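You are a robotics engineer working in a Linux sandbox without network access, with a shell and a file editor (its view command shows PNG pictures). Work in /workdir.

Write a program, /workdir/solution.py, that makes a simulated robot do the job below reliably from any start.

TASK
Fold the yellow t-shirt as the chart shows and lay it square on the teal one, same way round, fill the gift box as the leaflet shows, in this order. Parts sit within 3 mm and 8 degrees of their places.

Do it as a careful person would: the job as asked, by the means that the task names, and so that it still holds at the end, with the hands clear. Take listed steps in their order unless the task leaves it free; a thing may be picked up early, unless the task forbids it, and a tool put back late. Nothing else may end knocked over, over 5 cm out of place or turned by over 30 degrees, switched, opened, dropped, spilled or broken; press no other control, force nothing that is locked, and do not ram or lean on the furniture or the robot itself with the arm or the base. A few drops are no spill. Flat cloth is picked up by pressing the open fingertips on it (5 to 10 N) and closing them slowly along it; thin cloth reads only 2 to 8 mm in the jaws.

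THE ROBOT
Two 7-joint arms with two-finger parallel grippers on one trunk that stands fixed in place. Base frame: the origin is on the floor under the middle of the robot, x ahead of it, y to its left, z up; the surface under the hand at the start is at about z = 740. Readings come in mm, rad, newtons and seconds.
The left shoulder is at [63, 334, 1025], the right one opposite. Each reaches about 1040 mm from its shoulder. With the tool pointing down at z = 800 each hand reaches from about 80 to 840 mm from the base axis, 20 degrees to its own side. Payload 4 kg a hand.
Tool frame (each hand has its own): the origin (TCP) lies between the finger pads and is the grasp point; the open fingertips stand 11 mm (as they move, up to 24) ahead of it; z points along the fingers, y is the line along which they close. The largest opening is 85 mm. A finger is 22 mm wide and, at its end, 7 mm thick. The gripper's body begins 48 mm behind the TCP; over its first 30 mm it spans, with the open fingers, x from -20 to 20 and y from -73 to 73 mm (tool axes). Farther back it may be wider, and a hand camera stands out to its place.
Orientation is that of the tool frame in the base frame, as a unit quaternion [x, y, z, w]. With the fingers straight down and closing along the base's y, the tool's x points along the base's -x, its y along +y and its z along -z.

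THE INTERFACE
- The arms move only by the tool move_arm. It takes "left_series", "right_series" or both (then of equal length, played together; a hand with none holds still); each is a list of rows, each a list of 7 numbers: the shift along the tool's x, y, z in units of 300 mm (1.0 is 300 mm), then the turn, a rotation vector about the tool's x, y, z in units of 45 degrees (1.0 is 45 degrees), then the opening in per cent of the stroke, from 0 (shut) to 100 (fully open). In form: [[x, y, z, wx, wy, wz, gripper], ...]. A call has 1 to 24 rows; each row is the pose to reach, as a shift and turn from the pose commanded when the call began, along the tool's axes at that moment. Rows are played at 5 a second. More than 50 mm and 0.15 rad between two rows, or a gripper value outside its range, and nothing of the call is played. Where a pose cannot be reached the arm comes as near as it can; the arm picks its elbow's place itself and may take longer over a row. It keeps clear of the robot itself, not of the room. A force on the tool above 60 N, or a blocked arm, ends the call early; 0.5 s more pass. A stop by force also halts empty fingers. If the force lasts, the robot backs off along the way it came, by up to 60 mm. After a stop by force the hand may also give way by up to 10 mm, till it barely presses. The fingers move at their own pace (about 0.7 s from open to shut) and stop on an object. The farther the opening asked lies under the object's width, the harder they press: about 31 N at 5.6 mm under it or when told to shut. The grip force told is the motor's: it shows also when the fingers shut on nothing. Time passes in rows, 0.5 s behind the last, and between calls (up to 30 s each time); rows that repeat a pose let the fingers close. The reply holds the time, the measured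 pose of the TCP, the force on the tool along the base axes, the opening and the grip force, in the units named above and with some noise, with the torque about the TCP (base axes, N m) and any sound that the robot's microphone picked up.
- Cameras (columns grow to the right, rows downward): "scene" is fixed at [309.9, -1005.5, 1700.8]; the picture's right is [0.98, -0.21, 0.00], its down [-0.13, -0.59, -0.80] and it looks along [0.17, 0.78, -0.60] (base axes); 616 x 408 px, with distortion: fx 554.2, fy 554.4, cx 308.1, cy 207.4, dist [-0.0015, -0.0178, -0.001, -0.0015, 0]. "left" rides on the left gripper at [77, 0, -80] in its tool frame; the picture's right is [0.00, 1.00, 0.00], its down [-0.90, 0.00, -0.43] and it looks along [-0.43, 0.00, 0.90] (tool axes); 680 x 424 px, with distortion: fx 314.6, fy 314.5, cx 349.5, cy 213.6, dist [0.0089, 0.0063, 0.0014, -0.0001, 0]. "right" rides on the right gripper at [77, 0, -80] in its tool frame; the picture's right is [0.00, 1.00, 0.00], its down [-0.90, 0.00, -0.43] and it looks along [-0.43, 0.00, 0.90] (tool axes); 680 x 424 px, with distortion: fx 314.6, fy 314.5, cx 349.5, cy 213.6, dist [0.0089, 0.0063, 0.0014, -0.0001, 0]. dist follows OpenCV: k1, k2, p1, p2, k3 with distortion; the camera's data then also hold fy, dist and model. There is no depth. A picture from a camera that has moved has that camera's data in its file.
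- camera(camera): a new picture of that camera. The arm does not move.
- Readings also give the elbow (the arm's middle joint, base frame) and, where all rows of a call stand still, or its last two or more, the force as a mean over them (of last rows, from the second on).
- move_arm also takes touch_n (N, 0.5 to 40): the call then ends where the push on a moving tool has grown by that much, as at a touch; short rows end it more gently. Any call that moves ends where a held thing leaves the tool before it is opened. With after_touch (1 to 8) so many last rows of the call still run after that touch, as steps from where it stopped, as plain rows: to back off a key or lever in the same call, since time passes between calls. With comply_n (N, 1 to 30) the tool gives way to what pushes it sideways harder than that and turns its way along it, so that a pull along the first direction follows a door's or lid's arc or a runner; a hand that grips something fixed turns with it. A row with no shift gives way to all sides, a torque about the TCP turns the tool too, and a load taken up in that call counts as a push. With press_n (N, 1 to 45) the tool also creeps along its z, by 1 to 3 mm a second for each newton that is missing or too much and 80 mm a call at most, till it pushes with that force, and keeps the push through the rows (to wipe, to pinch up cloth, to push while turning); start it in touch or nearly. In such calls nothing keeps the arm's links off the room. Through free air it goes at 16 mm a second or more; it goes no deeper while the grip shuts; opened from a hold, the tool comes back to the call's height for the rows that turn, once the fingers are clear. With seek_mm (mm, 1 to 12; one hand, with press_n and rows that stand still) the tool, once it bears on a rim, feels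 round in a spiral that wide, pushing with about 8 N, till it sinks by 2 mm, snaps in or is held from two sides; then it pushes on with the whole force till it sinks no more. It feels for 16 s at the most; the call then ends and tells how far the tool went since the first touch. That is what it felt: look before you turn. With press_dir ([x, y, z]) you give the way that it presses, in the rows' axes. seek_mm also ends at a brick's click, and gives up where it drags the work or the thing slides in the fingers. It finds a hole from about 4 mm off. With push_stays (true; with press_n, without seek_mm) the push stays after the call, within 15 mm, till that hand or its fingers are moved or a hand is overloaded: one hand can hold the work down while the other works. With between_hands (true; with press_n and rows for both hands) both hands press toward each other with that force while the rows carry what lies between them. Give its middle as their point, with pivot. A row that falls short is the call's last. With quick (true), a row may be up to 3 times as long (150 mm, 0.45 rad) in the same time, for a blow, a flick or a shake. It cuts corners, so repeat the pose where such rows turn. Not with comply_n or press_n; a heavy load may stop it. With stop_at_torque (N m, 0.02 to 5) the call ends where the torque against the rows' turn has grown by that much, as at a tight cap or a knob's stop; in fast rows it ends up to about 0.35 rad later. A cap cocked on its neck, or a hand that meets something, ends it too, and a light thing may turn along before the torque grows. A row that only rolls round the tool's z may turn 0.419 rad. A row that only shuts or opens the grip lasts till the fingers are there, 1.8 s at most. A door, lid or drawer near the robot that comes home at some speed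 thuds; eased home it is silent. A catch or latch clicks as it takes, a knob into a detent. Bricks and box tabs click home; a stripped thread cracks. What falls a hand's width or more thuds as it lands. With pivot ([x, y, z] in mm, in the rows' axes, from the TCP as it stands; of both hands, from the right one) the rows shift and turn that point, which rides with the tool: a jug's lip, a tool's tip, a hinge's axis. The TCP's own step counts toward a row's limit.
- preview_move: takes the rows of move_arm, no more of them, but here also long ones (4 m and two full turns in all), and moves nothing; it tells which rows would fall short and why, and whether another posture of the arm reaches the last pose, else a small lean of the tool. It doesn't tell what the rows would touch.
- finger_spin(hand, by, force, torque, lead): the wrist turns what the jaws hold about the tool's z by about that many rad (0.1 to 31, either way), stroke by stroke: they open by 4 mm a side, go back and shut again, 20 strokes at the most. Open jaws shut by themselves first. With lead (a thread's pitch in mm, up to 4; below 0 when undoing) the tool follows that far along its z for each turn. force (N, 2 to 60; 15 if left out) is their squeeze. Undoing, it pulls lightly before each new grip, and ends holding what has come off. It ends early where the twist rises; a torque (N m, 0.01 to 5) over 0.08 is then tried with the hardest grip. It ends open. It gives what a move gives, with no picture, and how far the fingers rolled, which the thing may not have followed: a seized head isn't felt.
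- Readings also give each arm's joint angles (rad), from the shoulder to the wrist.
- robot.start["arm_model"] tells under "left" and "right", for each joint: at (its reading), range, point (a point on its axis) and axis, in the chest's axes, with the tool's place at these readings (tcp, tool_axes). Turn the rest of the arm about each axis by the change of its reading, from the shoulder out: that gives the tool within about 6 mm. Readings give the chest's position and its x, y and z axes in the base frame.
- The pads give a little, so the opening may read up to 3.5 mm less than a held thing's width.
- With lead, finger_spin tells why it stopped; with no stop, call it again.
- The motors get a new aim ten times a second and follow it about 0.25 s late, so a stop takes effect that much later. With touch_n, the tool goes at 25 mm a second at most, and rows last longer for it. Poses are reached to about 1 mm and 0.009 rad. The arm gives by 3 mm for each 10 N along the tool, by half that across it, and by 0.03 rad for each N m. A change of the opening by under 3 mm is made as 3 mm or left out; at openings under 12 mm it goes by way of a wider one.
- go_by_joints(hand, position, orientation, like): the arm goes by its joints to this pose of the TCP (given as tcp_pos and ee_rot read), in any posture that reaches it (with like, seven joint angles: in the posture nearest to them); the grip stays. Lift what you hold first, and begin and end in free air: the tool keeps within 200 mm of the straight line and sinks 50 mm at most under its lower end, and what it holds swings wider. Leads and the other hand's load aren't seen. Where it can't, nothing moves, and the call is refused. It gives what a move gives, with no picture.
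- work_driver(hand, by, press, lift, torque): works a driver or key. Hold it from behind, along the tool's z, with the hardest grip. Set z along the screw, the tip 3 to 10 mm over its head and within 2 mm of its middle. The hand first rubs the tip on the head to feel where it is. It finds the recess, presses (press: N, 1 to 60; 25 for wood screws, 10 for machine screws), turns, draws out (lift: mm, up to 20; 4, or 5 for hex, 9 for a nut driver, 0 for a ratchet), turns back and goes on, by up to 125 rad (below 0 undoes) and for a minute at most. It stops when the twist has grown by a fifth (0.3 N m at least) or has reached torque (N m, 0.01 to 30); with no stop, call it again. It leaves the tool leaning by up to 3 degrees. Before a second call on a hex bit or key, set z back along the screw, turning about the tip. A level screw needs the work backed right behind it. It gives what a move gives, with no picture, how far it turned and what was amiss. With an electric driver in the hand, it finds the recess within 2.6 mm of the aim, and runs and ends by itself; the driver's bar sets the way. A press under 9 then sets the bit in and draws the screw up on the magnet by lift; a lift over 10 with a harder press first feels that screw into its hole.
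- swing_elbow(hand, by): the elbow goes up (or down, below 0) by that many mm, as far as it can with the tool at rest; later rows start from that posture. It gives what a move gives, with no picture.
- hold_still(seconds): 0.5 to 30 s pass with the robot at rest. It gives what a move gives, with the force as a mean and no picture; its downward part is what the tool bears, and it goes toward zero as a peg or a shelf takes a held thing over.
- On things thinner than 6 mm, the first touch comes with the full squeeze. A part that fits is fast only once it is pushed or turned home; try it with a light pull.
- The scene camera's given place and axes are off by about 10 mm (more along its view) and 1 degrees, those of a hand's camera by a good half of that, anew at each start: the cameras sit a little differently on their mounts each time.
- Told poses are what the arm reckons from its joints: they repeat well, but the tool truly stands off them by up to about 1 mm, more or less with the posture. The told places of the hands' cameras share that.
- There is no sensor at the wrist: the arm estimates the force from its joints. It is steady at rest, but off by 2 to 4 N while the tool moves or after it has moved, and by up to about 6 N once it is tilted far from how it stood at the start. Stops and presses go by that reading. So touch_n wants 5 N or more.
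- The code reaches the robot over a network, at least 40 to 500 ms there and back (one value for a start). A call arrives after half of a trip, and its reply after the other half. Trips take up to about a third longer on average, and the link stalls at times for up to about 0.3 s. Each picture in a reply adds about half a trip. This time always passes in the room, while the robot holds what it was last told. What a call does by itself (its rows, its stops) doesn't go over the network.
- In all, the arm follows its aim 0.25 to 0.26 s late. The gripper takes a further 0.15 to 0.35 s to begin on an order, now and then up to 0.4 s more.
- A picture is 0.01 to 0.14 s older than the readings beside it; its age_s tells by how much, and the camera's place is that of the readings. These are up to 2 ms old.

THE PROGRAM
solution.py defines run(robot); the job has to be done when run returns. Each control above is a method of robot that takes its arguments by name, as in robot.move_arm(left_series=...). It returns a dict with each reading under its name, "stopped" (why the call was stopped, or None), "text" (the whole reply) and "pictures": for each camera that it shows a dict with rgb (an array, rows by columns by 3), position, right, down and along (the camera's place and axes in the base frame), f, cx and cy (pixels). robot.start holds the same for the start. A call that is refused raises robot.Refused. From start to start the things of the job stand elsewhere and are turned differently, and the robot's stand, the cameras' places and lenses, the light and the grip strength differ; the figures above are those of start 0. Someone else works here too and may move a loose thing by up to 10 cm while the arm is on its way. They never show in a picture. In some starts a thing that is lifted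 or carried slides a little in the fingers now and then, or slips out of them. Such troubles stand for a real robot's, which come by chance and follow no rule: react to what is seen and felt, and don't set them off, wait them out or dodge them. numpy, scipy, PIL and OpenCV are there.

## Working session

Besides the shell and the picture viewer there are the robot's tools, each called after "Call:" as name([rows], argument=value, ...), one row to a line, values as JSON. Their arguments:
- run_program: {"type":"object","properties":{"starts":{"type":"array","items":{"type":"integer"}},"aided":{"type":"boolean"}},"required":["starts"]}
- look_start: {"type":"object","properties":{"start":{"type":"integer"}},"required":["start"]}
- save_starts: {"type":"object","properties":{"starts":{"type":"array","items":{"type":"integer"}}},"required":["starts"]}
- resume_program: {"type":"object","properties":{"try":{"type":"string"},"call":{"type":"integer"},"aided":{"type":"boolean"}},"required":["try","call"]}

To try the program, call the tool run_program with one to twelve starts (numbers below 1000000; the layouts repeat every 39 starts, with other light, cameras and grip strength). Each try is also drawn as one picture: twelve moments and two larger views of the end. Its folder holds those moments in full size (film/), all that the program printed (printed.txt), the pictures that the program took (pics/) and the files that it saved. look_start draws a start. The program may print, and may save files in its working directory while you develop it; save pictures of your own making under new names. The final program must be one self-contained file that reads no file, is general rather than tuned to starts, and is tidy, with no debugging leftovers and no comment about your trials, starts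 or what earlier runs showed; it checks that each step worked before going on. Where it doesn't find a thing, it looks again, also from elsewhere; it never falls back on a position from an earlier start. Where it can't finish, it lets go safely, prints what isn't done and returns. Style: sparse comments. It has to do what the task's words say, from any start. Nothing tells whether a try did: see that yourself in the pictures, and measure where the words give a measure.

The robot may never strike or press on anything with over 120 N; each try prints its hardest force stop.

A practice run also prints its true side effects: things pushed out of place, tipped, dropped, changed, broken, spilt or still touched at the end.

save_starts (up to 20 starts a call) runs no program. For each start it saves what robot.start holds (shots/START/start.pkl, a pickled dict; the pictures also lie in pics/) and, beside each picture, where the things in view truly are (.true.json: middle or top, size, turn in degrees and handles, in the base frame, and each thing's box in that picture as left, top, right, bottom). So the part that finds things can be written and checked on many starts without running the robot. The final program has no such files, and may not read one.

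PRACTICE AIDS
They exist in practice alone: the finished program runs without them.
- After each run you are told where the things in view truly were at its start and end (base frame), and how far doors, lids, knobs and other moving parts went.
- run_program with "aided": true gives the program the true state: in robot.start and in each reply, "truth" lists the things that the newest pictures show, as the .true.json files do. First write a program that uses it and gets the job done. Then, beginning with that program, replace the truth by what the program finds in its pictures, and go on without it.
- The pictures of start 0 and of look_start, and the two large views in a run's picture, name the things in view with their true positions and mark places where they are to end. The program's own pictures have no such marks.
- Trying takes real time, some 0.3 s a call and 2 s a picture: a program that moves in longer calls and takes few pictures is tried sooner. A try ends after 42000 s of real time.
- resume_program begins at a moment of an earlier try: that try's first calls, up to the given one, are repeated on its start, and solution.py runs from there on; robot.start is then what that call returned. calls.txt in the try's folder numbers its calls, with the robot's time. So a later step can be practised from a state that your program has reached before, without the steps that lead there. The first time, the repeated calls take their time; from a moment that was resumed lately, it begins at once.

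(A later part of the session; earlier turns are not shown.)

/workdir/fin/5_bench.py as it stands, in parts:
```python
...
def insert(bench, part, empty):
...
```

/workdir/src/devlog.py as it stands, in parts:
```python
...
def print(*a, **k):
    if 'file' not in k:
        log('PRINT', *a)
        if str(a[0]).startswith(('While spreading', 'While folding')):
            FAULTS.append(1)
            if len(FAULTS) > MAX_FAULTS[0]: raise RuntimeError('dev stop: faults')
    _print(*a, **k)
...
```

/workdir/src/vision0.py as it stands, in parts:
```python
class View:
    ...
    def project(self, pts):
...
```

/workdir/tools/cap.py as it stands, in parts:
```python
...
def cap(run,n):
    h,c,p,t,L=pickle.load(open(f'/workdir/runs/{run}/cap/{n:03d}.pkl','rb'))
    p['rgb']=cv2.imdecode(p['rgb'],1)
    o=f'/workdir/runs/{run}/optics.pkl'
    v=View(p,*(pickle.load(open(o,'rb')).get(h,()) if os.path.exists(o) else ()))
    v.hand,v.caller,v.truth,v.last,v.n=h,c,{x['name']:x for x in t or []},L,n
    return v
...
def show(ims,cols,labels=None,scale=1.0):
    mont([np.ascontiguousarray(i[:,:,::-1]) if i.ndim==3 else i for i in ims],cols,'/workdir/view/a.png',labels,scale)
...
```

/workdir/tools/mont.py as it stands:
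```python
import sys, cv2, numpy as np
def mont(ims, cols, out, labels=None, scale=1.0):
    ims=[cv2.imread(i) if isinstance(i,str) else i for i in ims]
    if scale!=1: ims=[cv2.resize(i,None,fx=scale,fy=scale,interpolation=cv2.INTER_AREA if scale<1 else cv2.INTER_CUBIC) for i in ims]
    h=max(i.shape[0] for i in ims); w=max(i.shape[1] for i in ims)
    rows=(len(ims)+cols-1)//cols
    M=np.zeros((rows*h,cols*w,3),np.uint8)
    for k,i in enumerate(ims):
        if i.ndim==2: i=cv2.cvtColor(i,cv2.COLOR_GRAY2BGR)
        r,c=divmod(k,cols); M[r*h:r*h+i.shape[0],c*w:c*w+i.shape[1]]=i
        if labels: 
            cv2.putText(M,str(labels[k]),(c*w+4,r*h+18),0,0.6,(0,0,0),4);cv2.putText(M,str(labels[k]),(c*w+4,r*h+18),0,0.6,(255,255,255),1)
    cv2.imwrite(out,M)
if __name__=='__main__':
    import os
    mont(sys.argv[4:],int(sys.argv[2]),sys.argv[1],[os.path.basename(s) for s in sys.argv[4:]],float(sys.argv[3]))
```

```bash
cd /workdir && cat fin/5_*.py
```

```text
# The table

GRID = np.stack(np.meshgrid(np.arange(150, 950, 5.0), np.arange(-800, 850, 5.0), TABLE, indexing="ij"), -1)[:, :, 0]
LOOKOUTS = ((560, 0), (520, -130), (560, 150), (460, 0))
NEAR, TRAVEL = TABLE + 140, TABLE + 175


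def park(hand):
    return vec(380, 540 * SIDE[hand], 1040), down(20 * SIDE[hand])


def radius(hand, p):
    return np.linalg.norm((p - shoulder(hand))[..., :2], axis=-1)


class Bench:
    """What has been seen of the table: its edges, the box, the loose parts and the room between them."""

    def __init__(self, arms):
        self.arms, self.box, self.parts, self.middle = arms, None, {}, 0.0
        pictures = {hand: [arms.robot.start["pictures"][hand]] for hand in HANDS}
        for x, go in ((500, arms.home), (560, arms.move)):
            for hand, goal in self.lookouts(x, 0).items():
                go(hand, *goal[:2])
                pictures[hand].append(arms.picture(hand))
        for hand, taken in pictures.items():
            arms.optics[hand] = mount_error(taken), colour_cast(View(taken[-1]))
        self.survey([])

    def lookouts(self, x, aside):
        return {hand: (*gaze(vec(x, k * max(k * y, 70), 1380), vec(640, y, TABLE)), 100)
                for hand, k in SIDE.items() for y in [self.middle + aside + 165 * k]}

    def support(self, p):
        """The height on which a loose part would rest at p, or None where none can be."""
        s, t = self.box.local(p)
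        if abs(s) < BOX_SIZE[0] / 2 and abs(t) < BOX_SIZE[1] / 2:
            return FOAM if t < -50 else TEAL_TOP + 18
        return TABLE if p[0] > self.front and s < 200 and t > -520 and p[1] < self.end else None

    def survey(self, wanted, first=0):
        """Looks from above, and again from elsewhere till the box and the wanted parts are found."""
        self.arms.rise(TRAVEL)
        self.parts, box = {}, None
        for x, aside in np.roll(LOOKOUTS, -first, 0):
            self.arms.travel(self.lookouts(x, aside))
            views = [self.arms.look(hand) for hand in HANDS]
            if not box:
                box = next(filter(None, map(find_box, views[::-1])), None)
                if not box:
                    continue
                self.box = box
                self.map(views)
            for part in wanted:
                pose, quality = max((find_part(view, part, self.support) for view in views), key=lambda found: found[1])
                if quality > 0.42:
                    self.parts.setdefault(part.name, pose)
            if len(self.parts) == len(wanted):
                break
        if not box:
            raise Fault("the box was not found")
        self.middle = box.origin[1] + 50

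    def map(self, views):
        bare = np.max([view.sample(view.table() * view.clear(), GRID) for view in views], 0) > 0.5
        bare = blobs(morph(bare, cv2.MORPH_OPEN, 5), 0)[0]
        self.front = np.percentile(GRID[bare.argmax(0)[bare.any(0)], 0, 0], 15)
        self.end = np.percentile(GRID[0, -1 - bare[:, ::-1].argmax(1)[bare.any(1)], 1], 70)
        self.room = 5 * cv2.distanceTransform(np.pad(bare, 1).astype(np.uint8), cv2.DIST_L2, 5)[1:-1, 1:-1]
        self.line = float(np.clip(250, self.box.origin[1] + BOX_SIZE[1] / 2 + 197, self.end - 250))

    def clearance(self, points, part):
        """How far the points are from the box's front and from the parts other than this one."""
        things = [self.box.point(-BOX_SIZE[0] / 2, np.linspace(-0.5, 0.5, 35) * BOX_SIZE[1], 0)]
        things += [pose.p + pose.rot.apply(np.vstack(other.solids) * scale) for other in PARTS for scale in (1, 0.5)
                   for name, pose in self.parts.items() if name == other.name != part.name]
        return cKDTree(np.vstack(things)[:, :2]).query(points[..., :2])[0]

    def free_spot(self, hand, part, needed, limit=np.inf):
        """A place with this much room, right of the limit if may be, that this hand and the right one reach."""
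        room = np.minimum(self.room + max(needed - 110, 0), self.clearance(GRID, part))
        cost = 6 * np.maximum(needed - room, 0) + 2 * np.maximum(GRID[..., 1] - limit, 0) + 0.1 * np.abs(radius("right", GRID) - 450)
        cost += 1e4 * ((np.abs(radius(hand, GRID) - 480) > 200) | (np.abs(radius("right", GRID) - 480) > 200) | (np.minimum(room, self.room) < 40))
        if cost.min() >= 1e4:
            raise Fault("there is no free place for the " + part.name)
        return GRID.reshape(-1, 3)[cost.argmin()]


# Handling the parts

def grip_height(part, lean):
    """The TCP's height over the foot of a part that it holds. The fingertips come forward as the jaws close."""
    ahead = 24 - 13 * (part.size[1] / 85) ** 2.7
    return part.hold + ahead * math.cos(math.radians(lean)) + 11 * math.sin(math.radians(lean))


def least_lean(hand, p, yaw):
    return next((lean for lean in range(0, 40, 3) if all(reaches(hand, at(p, z), down(yaw, lean)) for z in (TABLE + 45, NEAR))), 0)


def grip_yaw(bench, hand, part, pose):
    out = outward(hand, pose.p)
    if not (standing(pose) and part.round):
        return out + wrap(bearing(pose.rot.apply(vec(1, 0, 0) if standing(pose) else UP)) - out, 180)

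    def freedom(yaw):
        fingers = pose.p + np.outer([-35, -15, 15, 35] + np.repeat([-0.5, 0.5], 2) * part.size[1], heading(yaw + 90))
        return min(bench.clearance(fingers, part).min(), 35) - 0.02 * abs(yaw - out)

    return max(out + np.arange(-90, 91, 15), key=freedom)


def hover(arms, hand, p, rot, z, opening=None):
    """Goes over p at the height z, or as high as the arm reaches there."""
    z = next((h for h in np.arange(z, TABLE + 105, -5) if reaches(hand, at(p, h), rot)), z)
    arms.move(hand, at(p, z), rot, opening, wait=1)


def lower(arms, hand, p, step, force=7):
    """True if the hand met something on its way to p."""
    return arms.move(hand, p, step=step, touch_n=force)


def inspect(bench, hand, part, lean=0):
    """Looks at the part from straight above. Returns its pose and the lean in which the hand reaches it."""
    arms, pose = bench.arms, bench.parts[part.name]
    for _ in range(4):
        yaw, expected = grip_yaw(bench, hand, part, pose), pose.p
        lean = max(lean, least_lean(hand, expected, yaw))
        hover(arms, hand, expected, down(yaw, lean), NEAR + (bench.support(expected) or TABLE) - TABLE, 100)
        pose, quality = find_part(arms.look(hand), part, lambda p: bench.support(p) if np.linalg.norm(p - expected) < 170 else None)
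        if quality < 0.5:
            break
        bench.parts[part.name] = pose
        if np.linalg.norm(pose.p - expected) < 12:
            return pose, lean
    raise Fault("the %s is not where it was seen" % part.name)


def holding(arms, hand, width):
    return -4 < arms.width(hand) - width < 3 and arms.state[hand + "_grasp_force"] > 2


def clamp(arms, hand, part, width):
    """Shuts the jaws on the part gently, and a little tighter if they hardly press."""
    arms.grip([hand], (width - part.squeeze) / 0.85)
    if arms.state[hand + "_grasp_force"] < 5:
        arms.grip([hand], (width + 4) / 0.85)
        arms.grip([hand], (width - part.squeeze - 1) / 0.85)


def grasp(arms, hand, p, rot, part, width):
    """Comes down to p with the jaws round the part, shuts them and lifts. False if the part is not in them."""
    arms.move(hand, p + UP * (part.size[2] - part.hold + 22), rot, (width + 24) / 0.85)
    if not lower(arms, hand, p, 5):
        clamp(arms, hand, part, width)
    held = holding(arms, hand, width)
    if not held:
        arms.grip([hand], (width + 24) / 0.85)
    hover(arms, hand, arms.pose[hand].p, rot, TRAVEL)
    return held


def let_go(arms, hand, part, by):
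    arms.grip([hand], (arms.width(hand) + by) / 0.85)
    p, rot = arms.pose[hand]
    arms.move(hand, p - rot.apply(UP) * (part.size[2] - part.hold + 12), step=15)
    hover(arms, hand, arms.pose[hand].p, rot, NEAR)


def put(arms, hand, part, p, rot):
    """Carries the part over p, lowers the TCP to p and lets go."""
    hover(arms, hand, p, rot, TRAVEL)
    arms.move(hand, p + 22 * UP, step=30)
    lower(arms, hand, p + 0.3 * UP, 3)
    let_go(arms, hand, part, 18)


def stand_up(bench, hand, part):
    """Lays a fallen part in a free place, crosswise to the arm, and tips it upright there."""
    arms, pose = bench.arms, bench.parts[part.name]
    foot = bearing(-pose.rot.apply(UP))
    width = part.size[0] if part.round else np.abs(pose.rot.inv().apply(heading(foot + 90))) @ part.size
    height = max(abs(pose.rot.apply(part.size)[2]) / 2 + 12, 27)
    yaw, spot = grip_yaw(bench, hand, part, pose), bench.free_spot(hand, part, 170)
    if not grasp(arms, hand, at(pose.p, bench.support(pose.p) + height), down(yaw), part, width):
        return
    across = outward(hand, spot) - 90 * SIDE[hand]
    put(arms, hand, part, at(spot, TABLE + height), down(outward(hand, spot) + wrap(across + yaw - foot - outward(hand, spot))))
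    bench.parts[part.name] = Pose(at(spot, pose.p[2]), turned(across - foot) * pose.rot)
    pose = inspect(bench, hand, part)[0]
    if standing(pose):
        return
    foot = across + wrap(bearing(pose.rot.apply(UP)) - across, 180)
    above = min(part.hold + 20, part.size[2] + 2)
    p = at(pose.p + heading(foot) * (part.size[2] / 2 - above), max(pose.p[2] + 10, TABLE + 25))
    hover(arms, hand, p, down(foot, 55), NEAR)
    if grasp(arms, hand, p, down(foot, 55), part, width):
        put(arms, hand, part, at(pose.p, TABLE + above), down(foot, -35))
        bench.parts[part.name] = Pose(at(pose.p, TABLE + part.size[2] / 2), turned(foot))


def take(bench, hand, part, lean=0):
    """Grips the part upright and lifts it. Returns the lean of the grip."""
    bench.arms.travel({other: park(other) for other in HANDS if other != hand})
    for _ in range(4):
        pose, lean = inspect(bench, hand, part, lean)
        if not standing(pose):
            stand_up(bench, hand, part)
            continue
        p = pose.p + UP * (grip_height(part, lean) - part.size[2] / 2)
        if grasp(bench.arms, hand, p, down(grip_yaw(bench, hand, part, pose), lean), part, part.size[1]):
            return lean
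    raise Fault("the %s could not be gripped" % part.name)


def set_aside(bench, hand, part, lean):
    spot = bench.free_spot(hand, part, 55 + max(part.size[:2]) / 2, bench.line - 330)
    put(bench.arms, hand, part, spot + grip_height(part, lean) * UP, down((outward(hand, spot) + outward("right", spot)) / 2, lean))


def clear_table(bench):
    """Moves the loose parts out of the room that the shirt needs."""
    faults = 0
    for _ in range(14):
        bench.survey(PARTS, faults)
        edges = {part.name: bench.parts[part.name].p[1] + max(part.size[:2]) / 2 for part in PARTS if part.name in bench.parts}
        part = max(PARTS, key=lambda part: edges.get(part.name, -np.inf))
        if edges.get(part.name, -np.inf) < bench.line - 285:
            return
        hand = "right" if radius("right", bench.parts[part.name].p) < 680 else "left"
        try:
            set_aside(bench, hand, part, take(bench, hand, part))
        except Fault as fault:
            faults += 1
            print("While clearing the table:", fault)
            bench.arms.unload()
    raise Fault("the table could not be cleared")


def sight_box(bench, part, empty, lean):
    """Measures the box from beside the pocket and from over it, with the part in the right hand. True if it was seen."""
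    arms, fits = bench.arms, []
    for aside, z in (((-50, -70), TRAVEL), ((0, 0), RIM + 40 + grip_height(part, lean))):
        p = bench.box.point(*np.add(part.pocket, aside), 0)
        hover(arms, "right", p, down(bench.box.yaw + part.yaw, lean), TRAVEL)
        hover(arms, "right", p, down(bench.box.yaw + part.yaw, lean), z)
        fits.append(fit_box(arms.look("right"), bench.box, empty))
        best, agreeing = max(fits, key=lambda fit: fit[1])
        if agreeing > 55:
            alike = [box.origin for box, count in fits if count > 55 and np.linalg.norm(box.origin - best.origin) < 2.5]
            bench.box = Frame(np.mean(alike, 0), best.yaw)
    return agreeing > 55


def seat(bench, part, lean):
    """Lets the part down into its pocket, feeling for it if need be. True if it is in."""
    arms, hand = bench.arms, "right"
    home = bench.box.point(*part.pocket, FLOOR + 0.5 + grip_height(part, lean))
    arms.move(hand, home + 34 * UP, down(bench.box.yaw + part.yaw, lean), step=15, wait=1)
    for force in (7, 11, 11):
        if not lower(arms, hand, home, 2.5, force) or arms.pose[hand].p[2] < home[2] + 5:
            break
    if not holding(arms, hand, part.size[1]):
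        arms.grip([hand], (part.size[1] + 8) / 0.85)
        lower(arms, hand, home, 2.5)
        clamp(arms, hand, part, part.size[1])
    elif arms.pose[hand].p[2] > home[2] + 7:
        p, rot = arms.pose[hand]
        arms.play({hand: [(p, rot, arms.opening[hand])] * 3}, press_n=8, seek_mm=6, press_dir=rot.inv().apply(-UP).tolist())
    return arms.pose[hand].p[2] < home[2] + 7 and holding(arms, hand, part.size[1])


def insert(bench, part, empty):
    arms, hand = bench.arms, "right"
    if part.name not in bench.parts:
        raise Fault("the %s was not found" % part.name)
    if radius(hand, bench.parts[part.name].p) > 700:
        set_aside(bench, "left", part, take(bench, "left", part))
        return False
    lean = take(bench, hand, part, least_lean(hand, bench.box.point(*part.pocket, 0), bench.box.yaw + part.yaw))
    if not (sight_box(bench, part, empty, lean) and seat(bench, part, lean)):
        hover(arms, hand, *arms.pose[hand], TRAVEL)
        if holding(arms, hand, part.size[1]):
            set_aside(bench, hand, part, lean)
        raise Fault("the %s did not go into its pocket" % part.name)
    let_go(arms, hand, part, 8)
    return part.colour is None or seated(arms.look(hand), bench.box, part)


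def fill_box(bench, remaining):
    """Puts the parts in their pockets in the leaflet's order, and takes them off the list as they go in."""
    for part in list(remaining):
        for attempt in range(6):
            try:
                bench.survey(remaining, attempt)
                if insert(bench, part, remaining):
                    remaining.remove(part)
                    break
            except Fault as fault:
                print("While filling the box:", fault)
                bench.arms.unload()
        else:
            return
```

```bash
cd /workdir && sed -n 1,132p runs/034_start68/log.txt | cut -c1-220
```

```text
1 t9 r5 go_b home:570<__init__:618 | l [470.0, 165.3, 1273.0] F[0, 0, -1] w85.2 g0 e1445
2 t9 r7 came __init__:619<run:1430 left
3 t19 r12 go_b home:570<__init__:618 | r [469.7, -164.6, 1272.9] F[-2, -1, 0] w85.2 g0 e1445
4 t19 r13 came __init__:619<run:1430 right
5 t20 r13 move __init__:618<run:1430 | l [520.4, 165.5, 1276.1] F[-1, 0, 1] w85.2 g0 e1435
6 t20 r14 came __init__:619<run:1430 left
7 t22 r15 move __init__:618<run:1430 | r [520.1, -165.3, 1276.2] F[0, 0, 0] w85.2 g0 e1436
8 t22 r15 came __init__:619<run:1430 right
    mount_error [-0.4, -0.3, 0.4] [-5.4, 2.5, -2.5]
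    mount_error [-0.6, 0.1, 0.4] [0.4, 1.9, -6.8]
9 t24 r18 move travel:578<survey:640 | l [520.1, 165.2, 1276.2] F[-1, 1, 0] w85.2 g0 e1436 | r [520.1, -165.3, 1275.9] F[-1, 0, 0] w85.2 g0 e1436
10 t24 r18 came survey:641<__init__:622 left
11 t24 r19 came survey:641<__init__:622 right
    find_box [719.5, -32.2, 0.0] -0.21
12 t26 r20 move travel:578<survey:640 | l [520.6, 183.2, 1276.3] F[0, -1, 1] w85.2 g0 e1437 | r [520.2, -146.4, 1276.1] F[1, 0, 1] w85.2 g0 e1433
13 t26 r20 came survey:641<clear_table:820 left
14 t26 r21 came survey:641<clear_table:820 right
    find_box [719.2, -30.9, 0.0] -0.14
    find_part glasses case [541.8, 67.7, 759.0] err [-0.2, -2.3, 0.0] True 0.93
    find_part glasses case [541.9, 70.1, 759.0] err [-0.1, 0.1, 0.0] True 0.96
    find_part strap tin [493.8, -230.1, 757.0] err [-1.2, -4.1, 0.0] True 0.87
    find_part strap tin [494.6, -226.6, 757.0] err [-0.4, -0.6, 0.0] True 0.9
    find_part mist bottle [532.1, -102.0, 783.0] err [-0.9, -2.0, 0.0] True 0.61
    find_part mist bottle [532.6, -100.5, 783.0] err [-0.4, -0.5, 0.0] True 0.75
    find_part wipes box [534.8, 231.4, 770.0] err [-0.2, -1.6, 0.0] True 0.91
    find_part wipes box [535.4, 231.0, 770.0] err [0.4, -2.0, 0.0] True 0.93
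    find_part sun stick [452.6, 11.8, 771.0] err [-0.4, -1.2, 0.0] True 0.51
    find_part sun stick [453.8, 12.1, 771.0] err [0.8, -0.9, 0.0] True 0.73
15 t32 r28 move travel:578<take:799 | r [379.3, -540.7, 1039.6] F[1, -1, 2] w85.2 g0 e1437
16 t35 r30 move hover:710<inspect:724 | l [535.4, 231.5, 879.8] F[1, -2, 1] w85.2 g0 e1376
17 t35 r31 came inspect:725<take:801 left
    find_part wipes box [534.3, 232.4, 770.0] err [-0.7, -0.6, 0.0] True 0.92
18 t36 r32 move grasp:748<take:806 | l [534.1, 232.7, 844.2] F[0, 0, 1] w66.5 g0 e1364
19 t39 r33 move lower:715<grasp:749 | l [534.7, 232.2, 798.1] F[1, 0, 4] w66.5 g0 e1343
20 t40 r34 move clamp:740<grasp:750 | l [534.6, 232.2, 798.0] F[1, 0, 3] w41.7 g4 e1343
21 t42 r35 move clamp:742<grasp:750 | l [534.7, 232.2, 798.0] F[1, -1, 3] w46.4 g0 e1343
22 t43 r36 move clamp:743<grasp:750 | l [534.7, 232.2, 798.1] F[1, 0, 4] w41.7 g8 e1343
23 t44 r37 move hover:710<grasp:754 | l [534.3, 231.6, 915.7] F[1, 1, 0] w41.7 g7 e1387
24 t47 r40 move hover:710<put:767 | l [439.8, -90.3, 914.9] F[2, -1, 0] w41.7 g7 e1340
25 t48 r41 move put:768<set_aside:813 | l [440.6, -90.1, 820.7] F[0, -1, 2] w41.7 g7 e1307
26 t51 r43 move lower:715<put:769 | l [440.2, -90.2, 798.5] F[2, 1, 3] w41.7 g7 e1298
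27 t52 r44 move let_go:759<put:770 | l [440.2, -90.1, 798.4] F[2, 1, 2] w60.0 g0 e1298
28 t53 r45 move let_go:761<put:770 | l [439.9, -90.2, 834.9] F[0, 0, 0] w60.0 g0 e1314
29 t54 r46 move hover:710<let_go:762 | l [439.4, -90.0, 880.4] F[2, -1, 0] w60.0 g0 e1331
30 t55 r46 move rise:563<survey:637 | l [440.6, -89.7, 914.9] F[1, 0, 0] w60.0 g0 e1340
31 t58 r48 move travel:578<survey:640 | l [520.4, 184.3, 1276.4] F[-1, -1, 0] w84.8 g0 e1436 | r [520.4, -145.7, 1276.1] F[0, -1, 1] w85.2 g0 e1433
32 t58 r48 came survey:641<clear_table:820 left
33 t58 r49 came survey:641<clear_table:820 right
    find_box [719.5, -31.8, 0.0] 0.16
    find_part glasses case [541.3, 67.2, 759.0] err [-0.7, -2.8, 0.0] True 0.93
    find_part glasses case [542.0, 70.6, 759.0] err [0.0, 0.6, 0.0] True 0.96
    find_part strap tin [493.6, -230.7, 757.0] err [-1.4, -4.7, 0.0] True 0.87
    find_part strap tin [495.2, -226.5, 757.0] err [0.2, -0.5, 0.0] True 0.89
    find_part mist bottle [531.6, -102.3, 783.0] err [-1.4, -2.3, 0.0] True 0.61
    find_part mist bottle [532.6, -100.5, 783.0] err [-0.4, -0.5, 0.0] True 0.73
    find_part wipes box None err None None 0
    find_part wipes box [439.0, -90.2, 770.0] err [-1.0, -0.2, 0.0] True 0.87
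    find_part sun stick [453.0, 11.2, 771.0] err [-0.0, -1.8, 0.0] True 0.46
    find_part sun stick [453.7, 12.5, 771.0] err [0.7, -0.5, 0.0] True 0.74
34 t64 r54 move travel:578<take:799 | l [380.2, 540.5, 1039.8] F[0, -1, 1] w84.8 g0 e1432
35 t68 r56 go_b home:570<travel:583 | l [379.7, 540.0, 1039.6] F[0, -1, 1] w84.8 g0 e1438
36 t71 r58 move hover:710<inspect:724 | r [541.6, 70.7, 879.8] F[0, -2, 2] w85.2 g0 e1282
37 t71 r59 came inspect:725<take:801 right
    find_part glasses case [541.4, 68.9, 759.0] err [-0.6, -1.1, 0.0] True 0.97
38 t73 r60 move grasp:748<take:806 | r [541.5, 69.0, 820.3] F[-1, -1, 1] w74.5 g0 e1263
39 t75 r61 move lower:715<grasp:749 | r [541.0, 69.4, 782.6] F[1, -1, 4] w74.5 g0 e1245
40 t77 r62 move clamp:740<grasp:750 | r [541.1, 69.5, 783.1] F[1, -1, 4] w50.0 g26 e1245
41 t78 r64 move hover:710<grasp:754 | r [540.9, 69.1, 915.8] F[0, 0, 2] w44.0 g0 e1294 !! stopped in row 4 (right hand): the held thing left the tool; the commanded pose is now the measured one
PRINT While clearing the table: stopped in row 4 (right hand): the held thing left the tool; the commanded pose is now the measured one
42 t82 r65 move travel:578<survey:640 | l [487.1, 67.4, 1274.5] F[-2, 1, 0] w84.8 g0 e1429 | r [486.0, -277.0, 1274.3] F[0, -2, 0] w85.2 g0 e1446
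43 t85 r68 go_b home:570<travel:583 | l [486.9, 67.0, 1274.0] F[0, 0, -1] w84.8 g0 e1433
44 t85 r69 came survey:641<clear_table:820 left
45 t85 r70 came survey:641<clear_table:820 right
    find_box [718.9, -32.6, 0.0] -0.22
    find_part glasses case [559.6, 70.4, 759.0] err [-0.4, -2.6, -6.0] True 0.76
    find_part glasses case [559.6, 76.2, 759.0] err [-0.4, 3.2, -6.0] True 0.77
    find_part strap tin [493.9, -228.9, 757.0] err [-1.1, -2.9, 0.0] True 0.89
    find_part strap tin [495.5, -226.4, 757.0] err [0.5, -0.4, 0.0] True 0.86
    find_part mist bottle [531.7, -101.2, 783.0] err [-1.3, -1.2, 0.0] True 0.64
    find_part mist bottle [532.7, -100.7, 783.0] err [-0.3, -0.7, 0.0] True 0.7
    find_part wipes box [437.9, -92.0, 770.0] err [-2.1, -2.0, 0.0] True 0.91
    find_part wipes box [442.2, -99.3, 770.0] err [2.2, -9.3, 0.0] True 0.59
    find_part sun stick [452.7, 11.4, 771.0] err [-0.3, -1.6, 0.0] True 0.71
    find_part sun stick [455.3, 12.3, 771.0] err [2.3, -0.7, 0.0] True 0.41
46 t92 r75 move travel:578<take:799 | l [379.7, 540.4, 1040.1] F[1, -1, 0] w84.8 g0 e1429
47 t95 r78 go_b home:570<travel:583 | l [379.9, 540.3, 1040.0] F[0, -1, 1] w84.8 g0 e1437
48 t99 r80 move hover:710<inspect:724 | r [559.8, 76.5, 880.2] F[1, -2, 0] w85.2 g0 e1265
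49 t99 r81 came inspect:725<take:801 right
    find_part glasses case [558.8, 68.1, 759.0] err [-1.2, -4.9, -6.0] True 0.8
50 t101 r82 move grasp:748<take:806 | r [559.1, 67.8, 820.6] F[-1, -1, 2] w74.5 g0 e1249
51 t103 r83 move lower:715<grasp:749 | r [559.0, 67.7, 782.3] F[0, -2, 0] w74.5 g0 e1232
52 t104 r84 move clamp:740<grasp:750 | r [563.0, 68.5, 788.9] F[3, -2, 7] w44.9 g3 e1237
53 t106 r86 move clamp:742<grasp:750 | r [563.0, 68.4, 789.1] F[0, -2, 0] w54.4 g0 e1237
54 t107 r87 move clamp:743<grasp:750 | r [563.0, 68.5, 789.2] F[0, -2, 0] w43.2 g0 e1238
55 t109 r88 move grasp:753<take:806 | r [563.1, 68.5, 789.2] F[0, -2, 0] w74.5 g0 e1238
56 t110 r89 move hover:710<grasp:754 | r [558.7, 68.0, 915.1] F[0, -1, 0] w74.5 g0 e1281
57 t112 r90 move hover:710<inspect:724 | r [559.0, 67.9, 880.1] F[0, 0, 1] w85.2 g0 e1271
58 t112 r91 came inspect:725<take:801 right
    find_part glasses case [561.8, 68.9, 759.0] err [0.8, -4.1, -6.0] True 0.81
59 t113 r92 move grasp:748<take:806 | r [562.0, 68.5, 821.0] F[-1, 0, 0] w74.5 g0 e1248
60 t116 r93 move lower:715<grasp:749 | r [561.9, 68.3, 782.9] F[1, 0, 2] w74.5 g0 e1231
61 t117 r94 move clamp:740<grasp:750 | r [562.3, 68.2, 783.4] F[1, 0, 3] w44.4 g1 e1232
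62 t118 r95 move clamp:742<grasp:750 | r [561.6, 69.1, 783.3] F[0, -1, 1] w54.4 g0 e1232
63 t119 r96 move clamp:743<grasp:750 | r [561.9, 68.9, 783.5] F[-1, -1, 2] w43.5 g0 e1232
64 t121 r97 move grasp:753<take:806 | r [561.9, 68.9, 783.5] F[-2, -1, 2] w74.5 g0 e1232
65 t122 r98 move hover:710<grasp:754 | r [561.7, 69.3, 915.7] F[2, -2, 3] w74.5 g0 e1278
66 t124 r99 move hover:710<inspect:724 | r [561.5, 68.4, 879.3] F[0, 0, 0] w85.2 g0 e1269
67 t124 r100 came inspect:725<take:801 right
    find_part glasses case [560.3, 68.7, 759.0] err [-0.7, -4.3, -6.0] True 0.79
68 t126 r101 move grasp:748<take:806 | r [560.1, 68.1, 821.0] F[-1, 0, 2] w74.5 g0 e1249
69 t128 r103 move lower:715<grasp:749 | r [560.4, 68.7, 782.4] F[0, -2, 2] w74.5 g0 e1232
70 t129 r104 move clamp:740<grasp:750 | r [560.8, 68.6, 782.9] F[1, -2, 3] w44.4 g1 e1232
71 t130 r105 move clamp:742<grasp:750 | r [560.3, 68.8, 782.6] F[0, -2, 2] w54.4 g0 e1232
72 t132 r106 move clamp:743<grasp:750 | r [560.6, 68.7, 782.9] F[1, -2, 2] w43.5 g0 e1232
73 t133 r107 move grasp:753<take:806 | r [560.6, 68.7, 782.9] F[0, -2, 1] w74.5 g0 e1232
74 t135 r108 move hover:710<grasp:754 | r [560.2, 68.8, 915.3] F[0, 0, 0] w74.5 g0 e1278
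75 t136 r109 move hover:710<inspect:724 | r [561.1, 68.5, 879.5] F[1, 0, 0] w85.2 g0 e1269
76 t136 r109 came inspect:725<take:801 right
    find_part glasses case [558.3, 68.9, 759.0] err [-0.7, -3.1, -6.0] True 0.79
77 t137 r110 move grasp:748<take:806 | r [557.9, 68.5, 820.4] F[-1, -2, 2] w74.5 g0 e1250
78 t139 r111 move lower:715<grasp:749 | r [558.1, 68.2, 782.9] F[0, -2, 1] w74.5 g0 e1234
79 t141 r113 move clamp:740<grasp:750 | r [558.5, 68.3, 783.5] F[1, -1, 1] w44.4 g0 e1234
80 t142 r114 move clamp:742<grasp:750 | r [558.6, 68.4, 782.6] F[-1, 0, 1] w54.4 g0 e1233
81 t143 r115 move clamp:743<grasp:750 | r [558.9, 68.4, 782.9] F[-1, 0, 1] w43.5 g0 e1234
82 t145 r116 move grasp:753<take:806 | r [558.5, 68.5, 782.9] F[-1, -1, 1] w74.5 g0 e1234
83 t146 r117 move hover:710<grasp:754 | r [558.4, 69.0, 915.8] F[2, -1, 1] w74.5 g0 e1280
PRINT While clearing the table: the glasses case could not be gripped
84 t150 r119 move travel:578<survey:640 | l [520.3, 331.8, 1276.4] F[-1, -1, 0] w84.8 g0 e1442 | r [520.1, -60.1, 1276.7] F[1, 0, 0] w85.2 g0 e1425
85 t150 r120 came survey:641<clear_table:820 left
86 t150 r120 came survey:641<clear_table:820 right
    find_box [712.8, -25.6, 0.0] 2.49
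    find_part glasses case [556.9, 63.7, 759.0] err [-0.1, -8.3, -6.0] True 0.72
```

```bash
cd /workdir && cat tools/cap.py | head -60; rm -f view/a.png; python3 tools/cap.py 034_start68 2 1.0 37 49 58 45; ls runs/034_start68
```

```text
import os,sys,time; sys.path.insert(0,'/workdir/tools')
from lib import *
from mont import mont
exec(''.join(open(f).read() for f in sorted(glob.glob('/workdir/fin/[0-9]*.py'))))
np.set_printoptions(precision=1,suppress=True,linewidth=200)
def cap(run,n):
    h,c,p,t,L=pickle.load(open(f'/workdir/runs/{run}/cap/{n:03d}.pkl','rb'))
    p['rgb']=cv2.imdecode(p['rgb'],1)
    o=f'/workdir/runs/{run}/optics.pkl'
    v=View(p,*(pickle.load(open(o,'rb')).get(h,()) if os.path.exists(o) else ()))
    v.hand,v.caller,v.truth,v.last,v.n=h,c,{x['name']:x for x in t or []},L,n
    return v
def caps(run,key=''):
    out=[]
    for f in sorted(glob.glob(f'/workdir/runs/{run}/cap/*.pkl')):
        if key in pickle.load(open(f,'rb'))[1]: out.append(cap(run,int(os.path.basename(f)[:-4])))
    return out
def show(ims,cols,labels=None,scale=1.0):
    mont([np.ascontiguousarray(i[:,:,::-1]) if i.ndim==3 else i for i in ims],cols,'/workdir/view/a.png',labels,scale)
import os
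if __name__=='__main__' and len(sys.argv)>3:
    run,cols,scale=sys.argv[1],int(sys.argv[2]),float(sys.argv[3])
    vs=sum([[cap(run,int(a))] if a.isdigit() else caps(run,a) for a in sys.argv[4:]],[])
    show([v.rgb for v in vs],cols,['%d %s %s'%(v.n,v.hand[0],v.caller.split('<')[0]) for v in vs],scale)
calls.txt
cap
film
film.png
log.txt
optics.pkl
pics
printed.txt
solution.py
```

View /workdir/view/a.png

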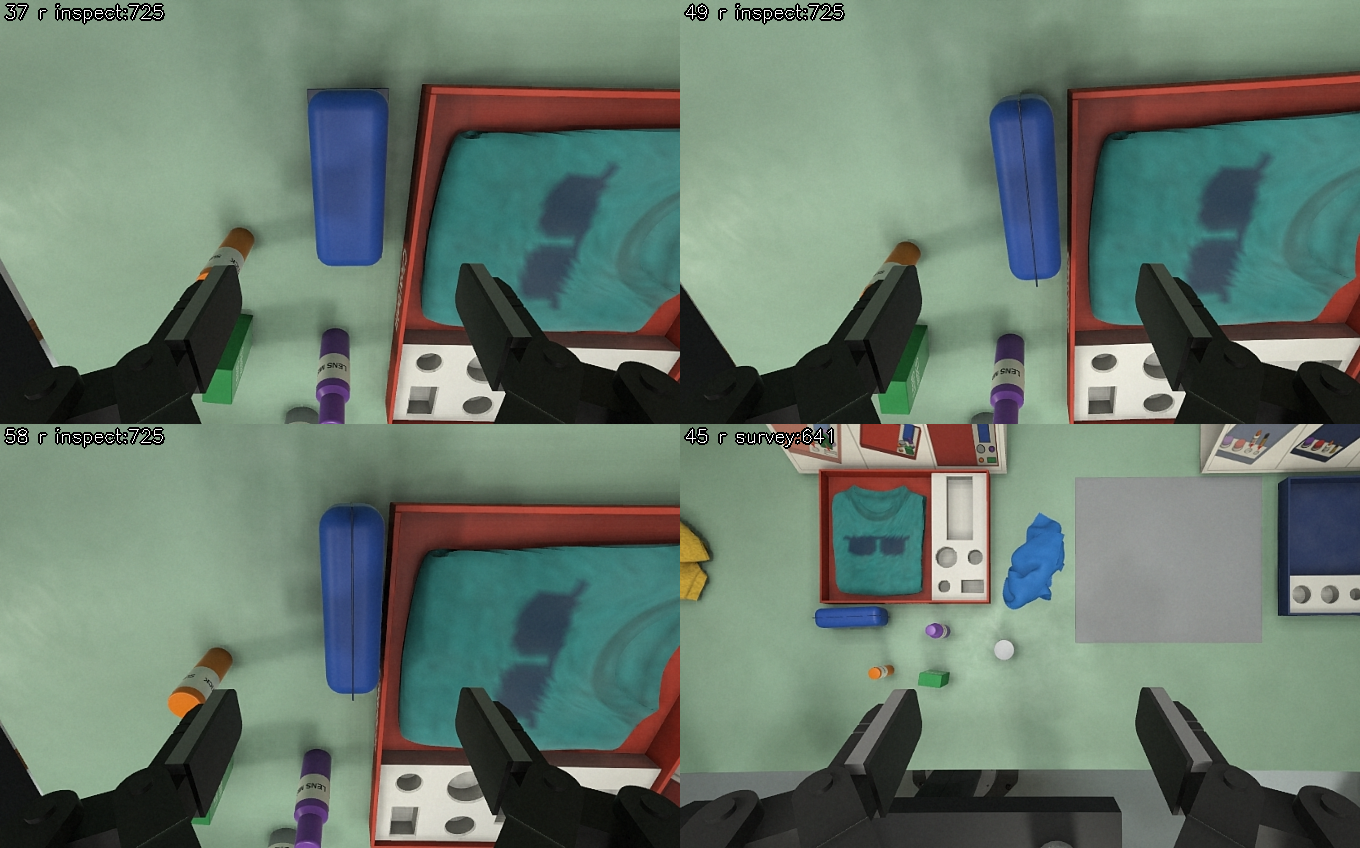

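```bash
cd /workdir && cat > tools/t19.py <<'E'
import sys; sys.argv=sys.argv[:1]
sys.path.insert(0,'/workdir/tools')
from cap import *
ims=[]
for n in (37,49,58,67):
    v=cap('034_start68',n)
    t=[x for k,x in v.truth.items() if 'case' in k][0]
    print(n,t)
    c=v.project(np.array(t['middle'] if 'middle' in t else t['top'])).astype(int)
    ims.append(cv2.resize(v.rgb[max(c[1]-110,0):c[1]+110,c[0]-60:c[0]+60],None,fx=3,fy=3,interpolation=cv2.INTER_CUBIC))
show(ims,4)
E
rm -f view/a.png; python3 tools/t19.py; grep -l 'held thing left' runs/*/log.txt | wc -l; ls runs | wc -l; grep -H 'held thing left' runs/*/log.txt | cut -c1-150
```

```text
37 {'name': 'small glasses case', 'centre': [542.0, 70.0, 759.0], 'size': [50.0, 125.0, 38.0], 'yaw': 2.0, 'tilt': 0, 'foot_top_z': [740.0, 778.0]}
3
100
runs/021_start23/log.txt:153 t280 r264 move hover:646<set_down:697 | r [418.9, -60.6, 914.4] F[0, 1, 1] w17.3 g0 !! heard: thud / stopped in row 8 (ri
runs/021_start23/log.txt:PRINT While filling the box: stopped in row 8 (right hand): the held thing left the tool; the commanded pose is now the measu
runs/030_start29/log.txt:70 t158 r346 move carry:1088<carry:1520 | l [554.7, 300.0, 1550.1] F[0, 1, 1] w0.0 g18 e1442 | r [449.3, 210.4, 1100.0] F[-1,
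runs/030_start29/log.txt:PRINT While spreading the shirt: stopped in row 18 (left hand): the held thing left the tool; the commanded pose is now the m
runs/034_start68/log.txt:41 t78 r64 move hover:710<grasp:754 | r [540.9, 69.1, 915.8] F[0, 0, 2] w44.0 g0 e1294 !! stopped in row 4 (right hand): the 
runs/034_start68/log.txt:PRINT While clearing the table: stopped in row 4 (right hand): the held thing left the tool; the commanded pose is now the meTraceback (most recent call last):
  File "/workdir/tools/t19.py", line 9, in <module>
    c=v.project(np.array(t['middle'] if 'middle' in t else t['top'])).astype(int)
                                                           ~^^^^^^^
KeyError: 'top'
```

View /workdir/view/a.png

```text
The path /workdir/view/a.png does not exist. Please provide a valid path.
```

```bash
cd /workdir && sed -i "s/t\['middle'\] if 'middle' in t else t\['top'\]/t['centre']/" tools/t19.py && python3 tools/t19.py
```

```text
37 {'name': 'small glasses case', 'centre': [542.0, 70.0, 759.0], 'size': [50.0, 125.0, 38.0], 'yaw': 2.0, 'tilt': 0, 'foot_top_z': [740.0, 778.0]}
49 {'name': 'small glasses case', 'centre': [560.0, 73.0, 765.0], 'size': [50.0, 125.0, 38.0], 'yaw': -178.0, 'tilt': 90, 'foot_top_z': [740.0, 790.0]}
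58 {'name': 'small glasses case', 'centre': [561.0, 73.0, 765.0], 'size': [50.0, 125.0, 38.0], 'yaw': -2.0, 'tilt': 90, 'foot_top_z': [740.0, 790.0]}
67 {'name': 'small glasses case', 'centre': [561.0, 73.0, 765.0], 'size': [50.0, 125.0, 38.0], 'yaw': -175.0, 'tilt': 90, 'foot_top_z': [740.0, 790.0]}
```

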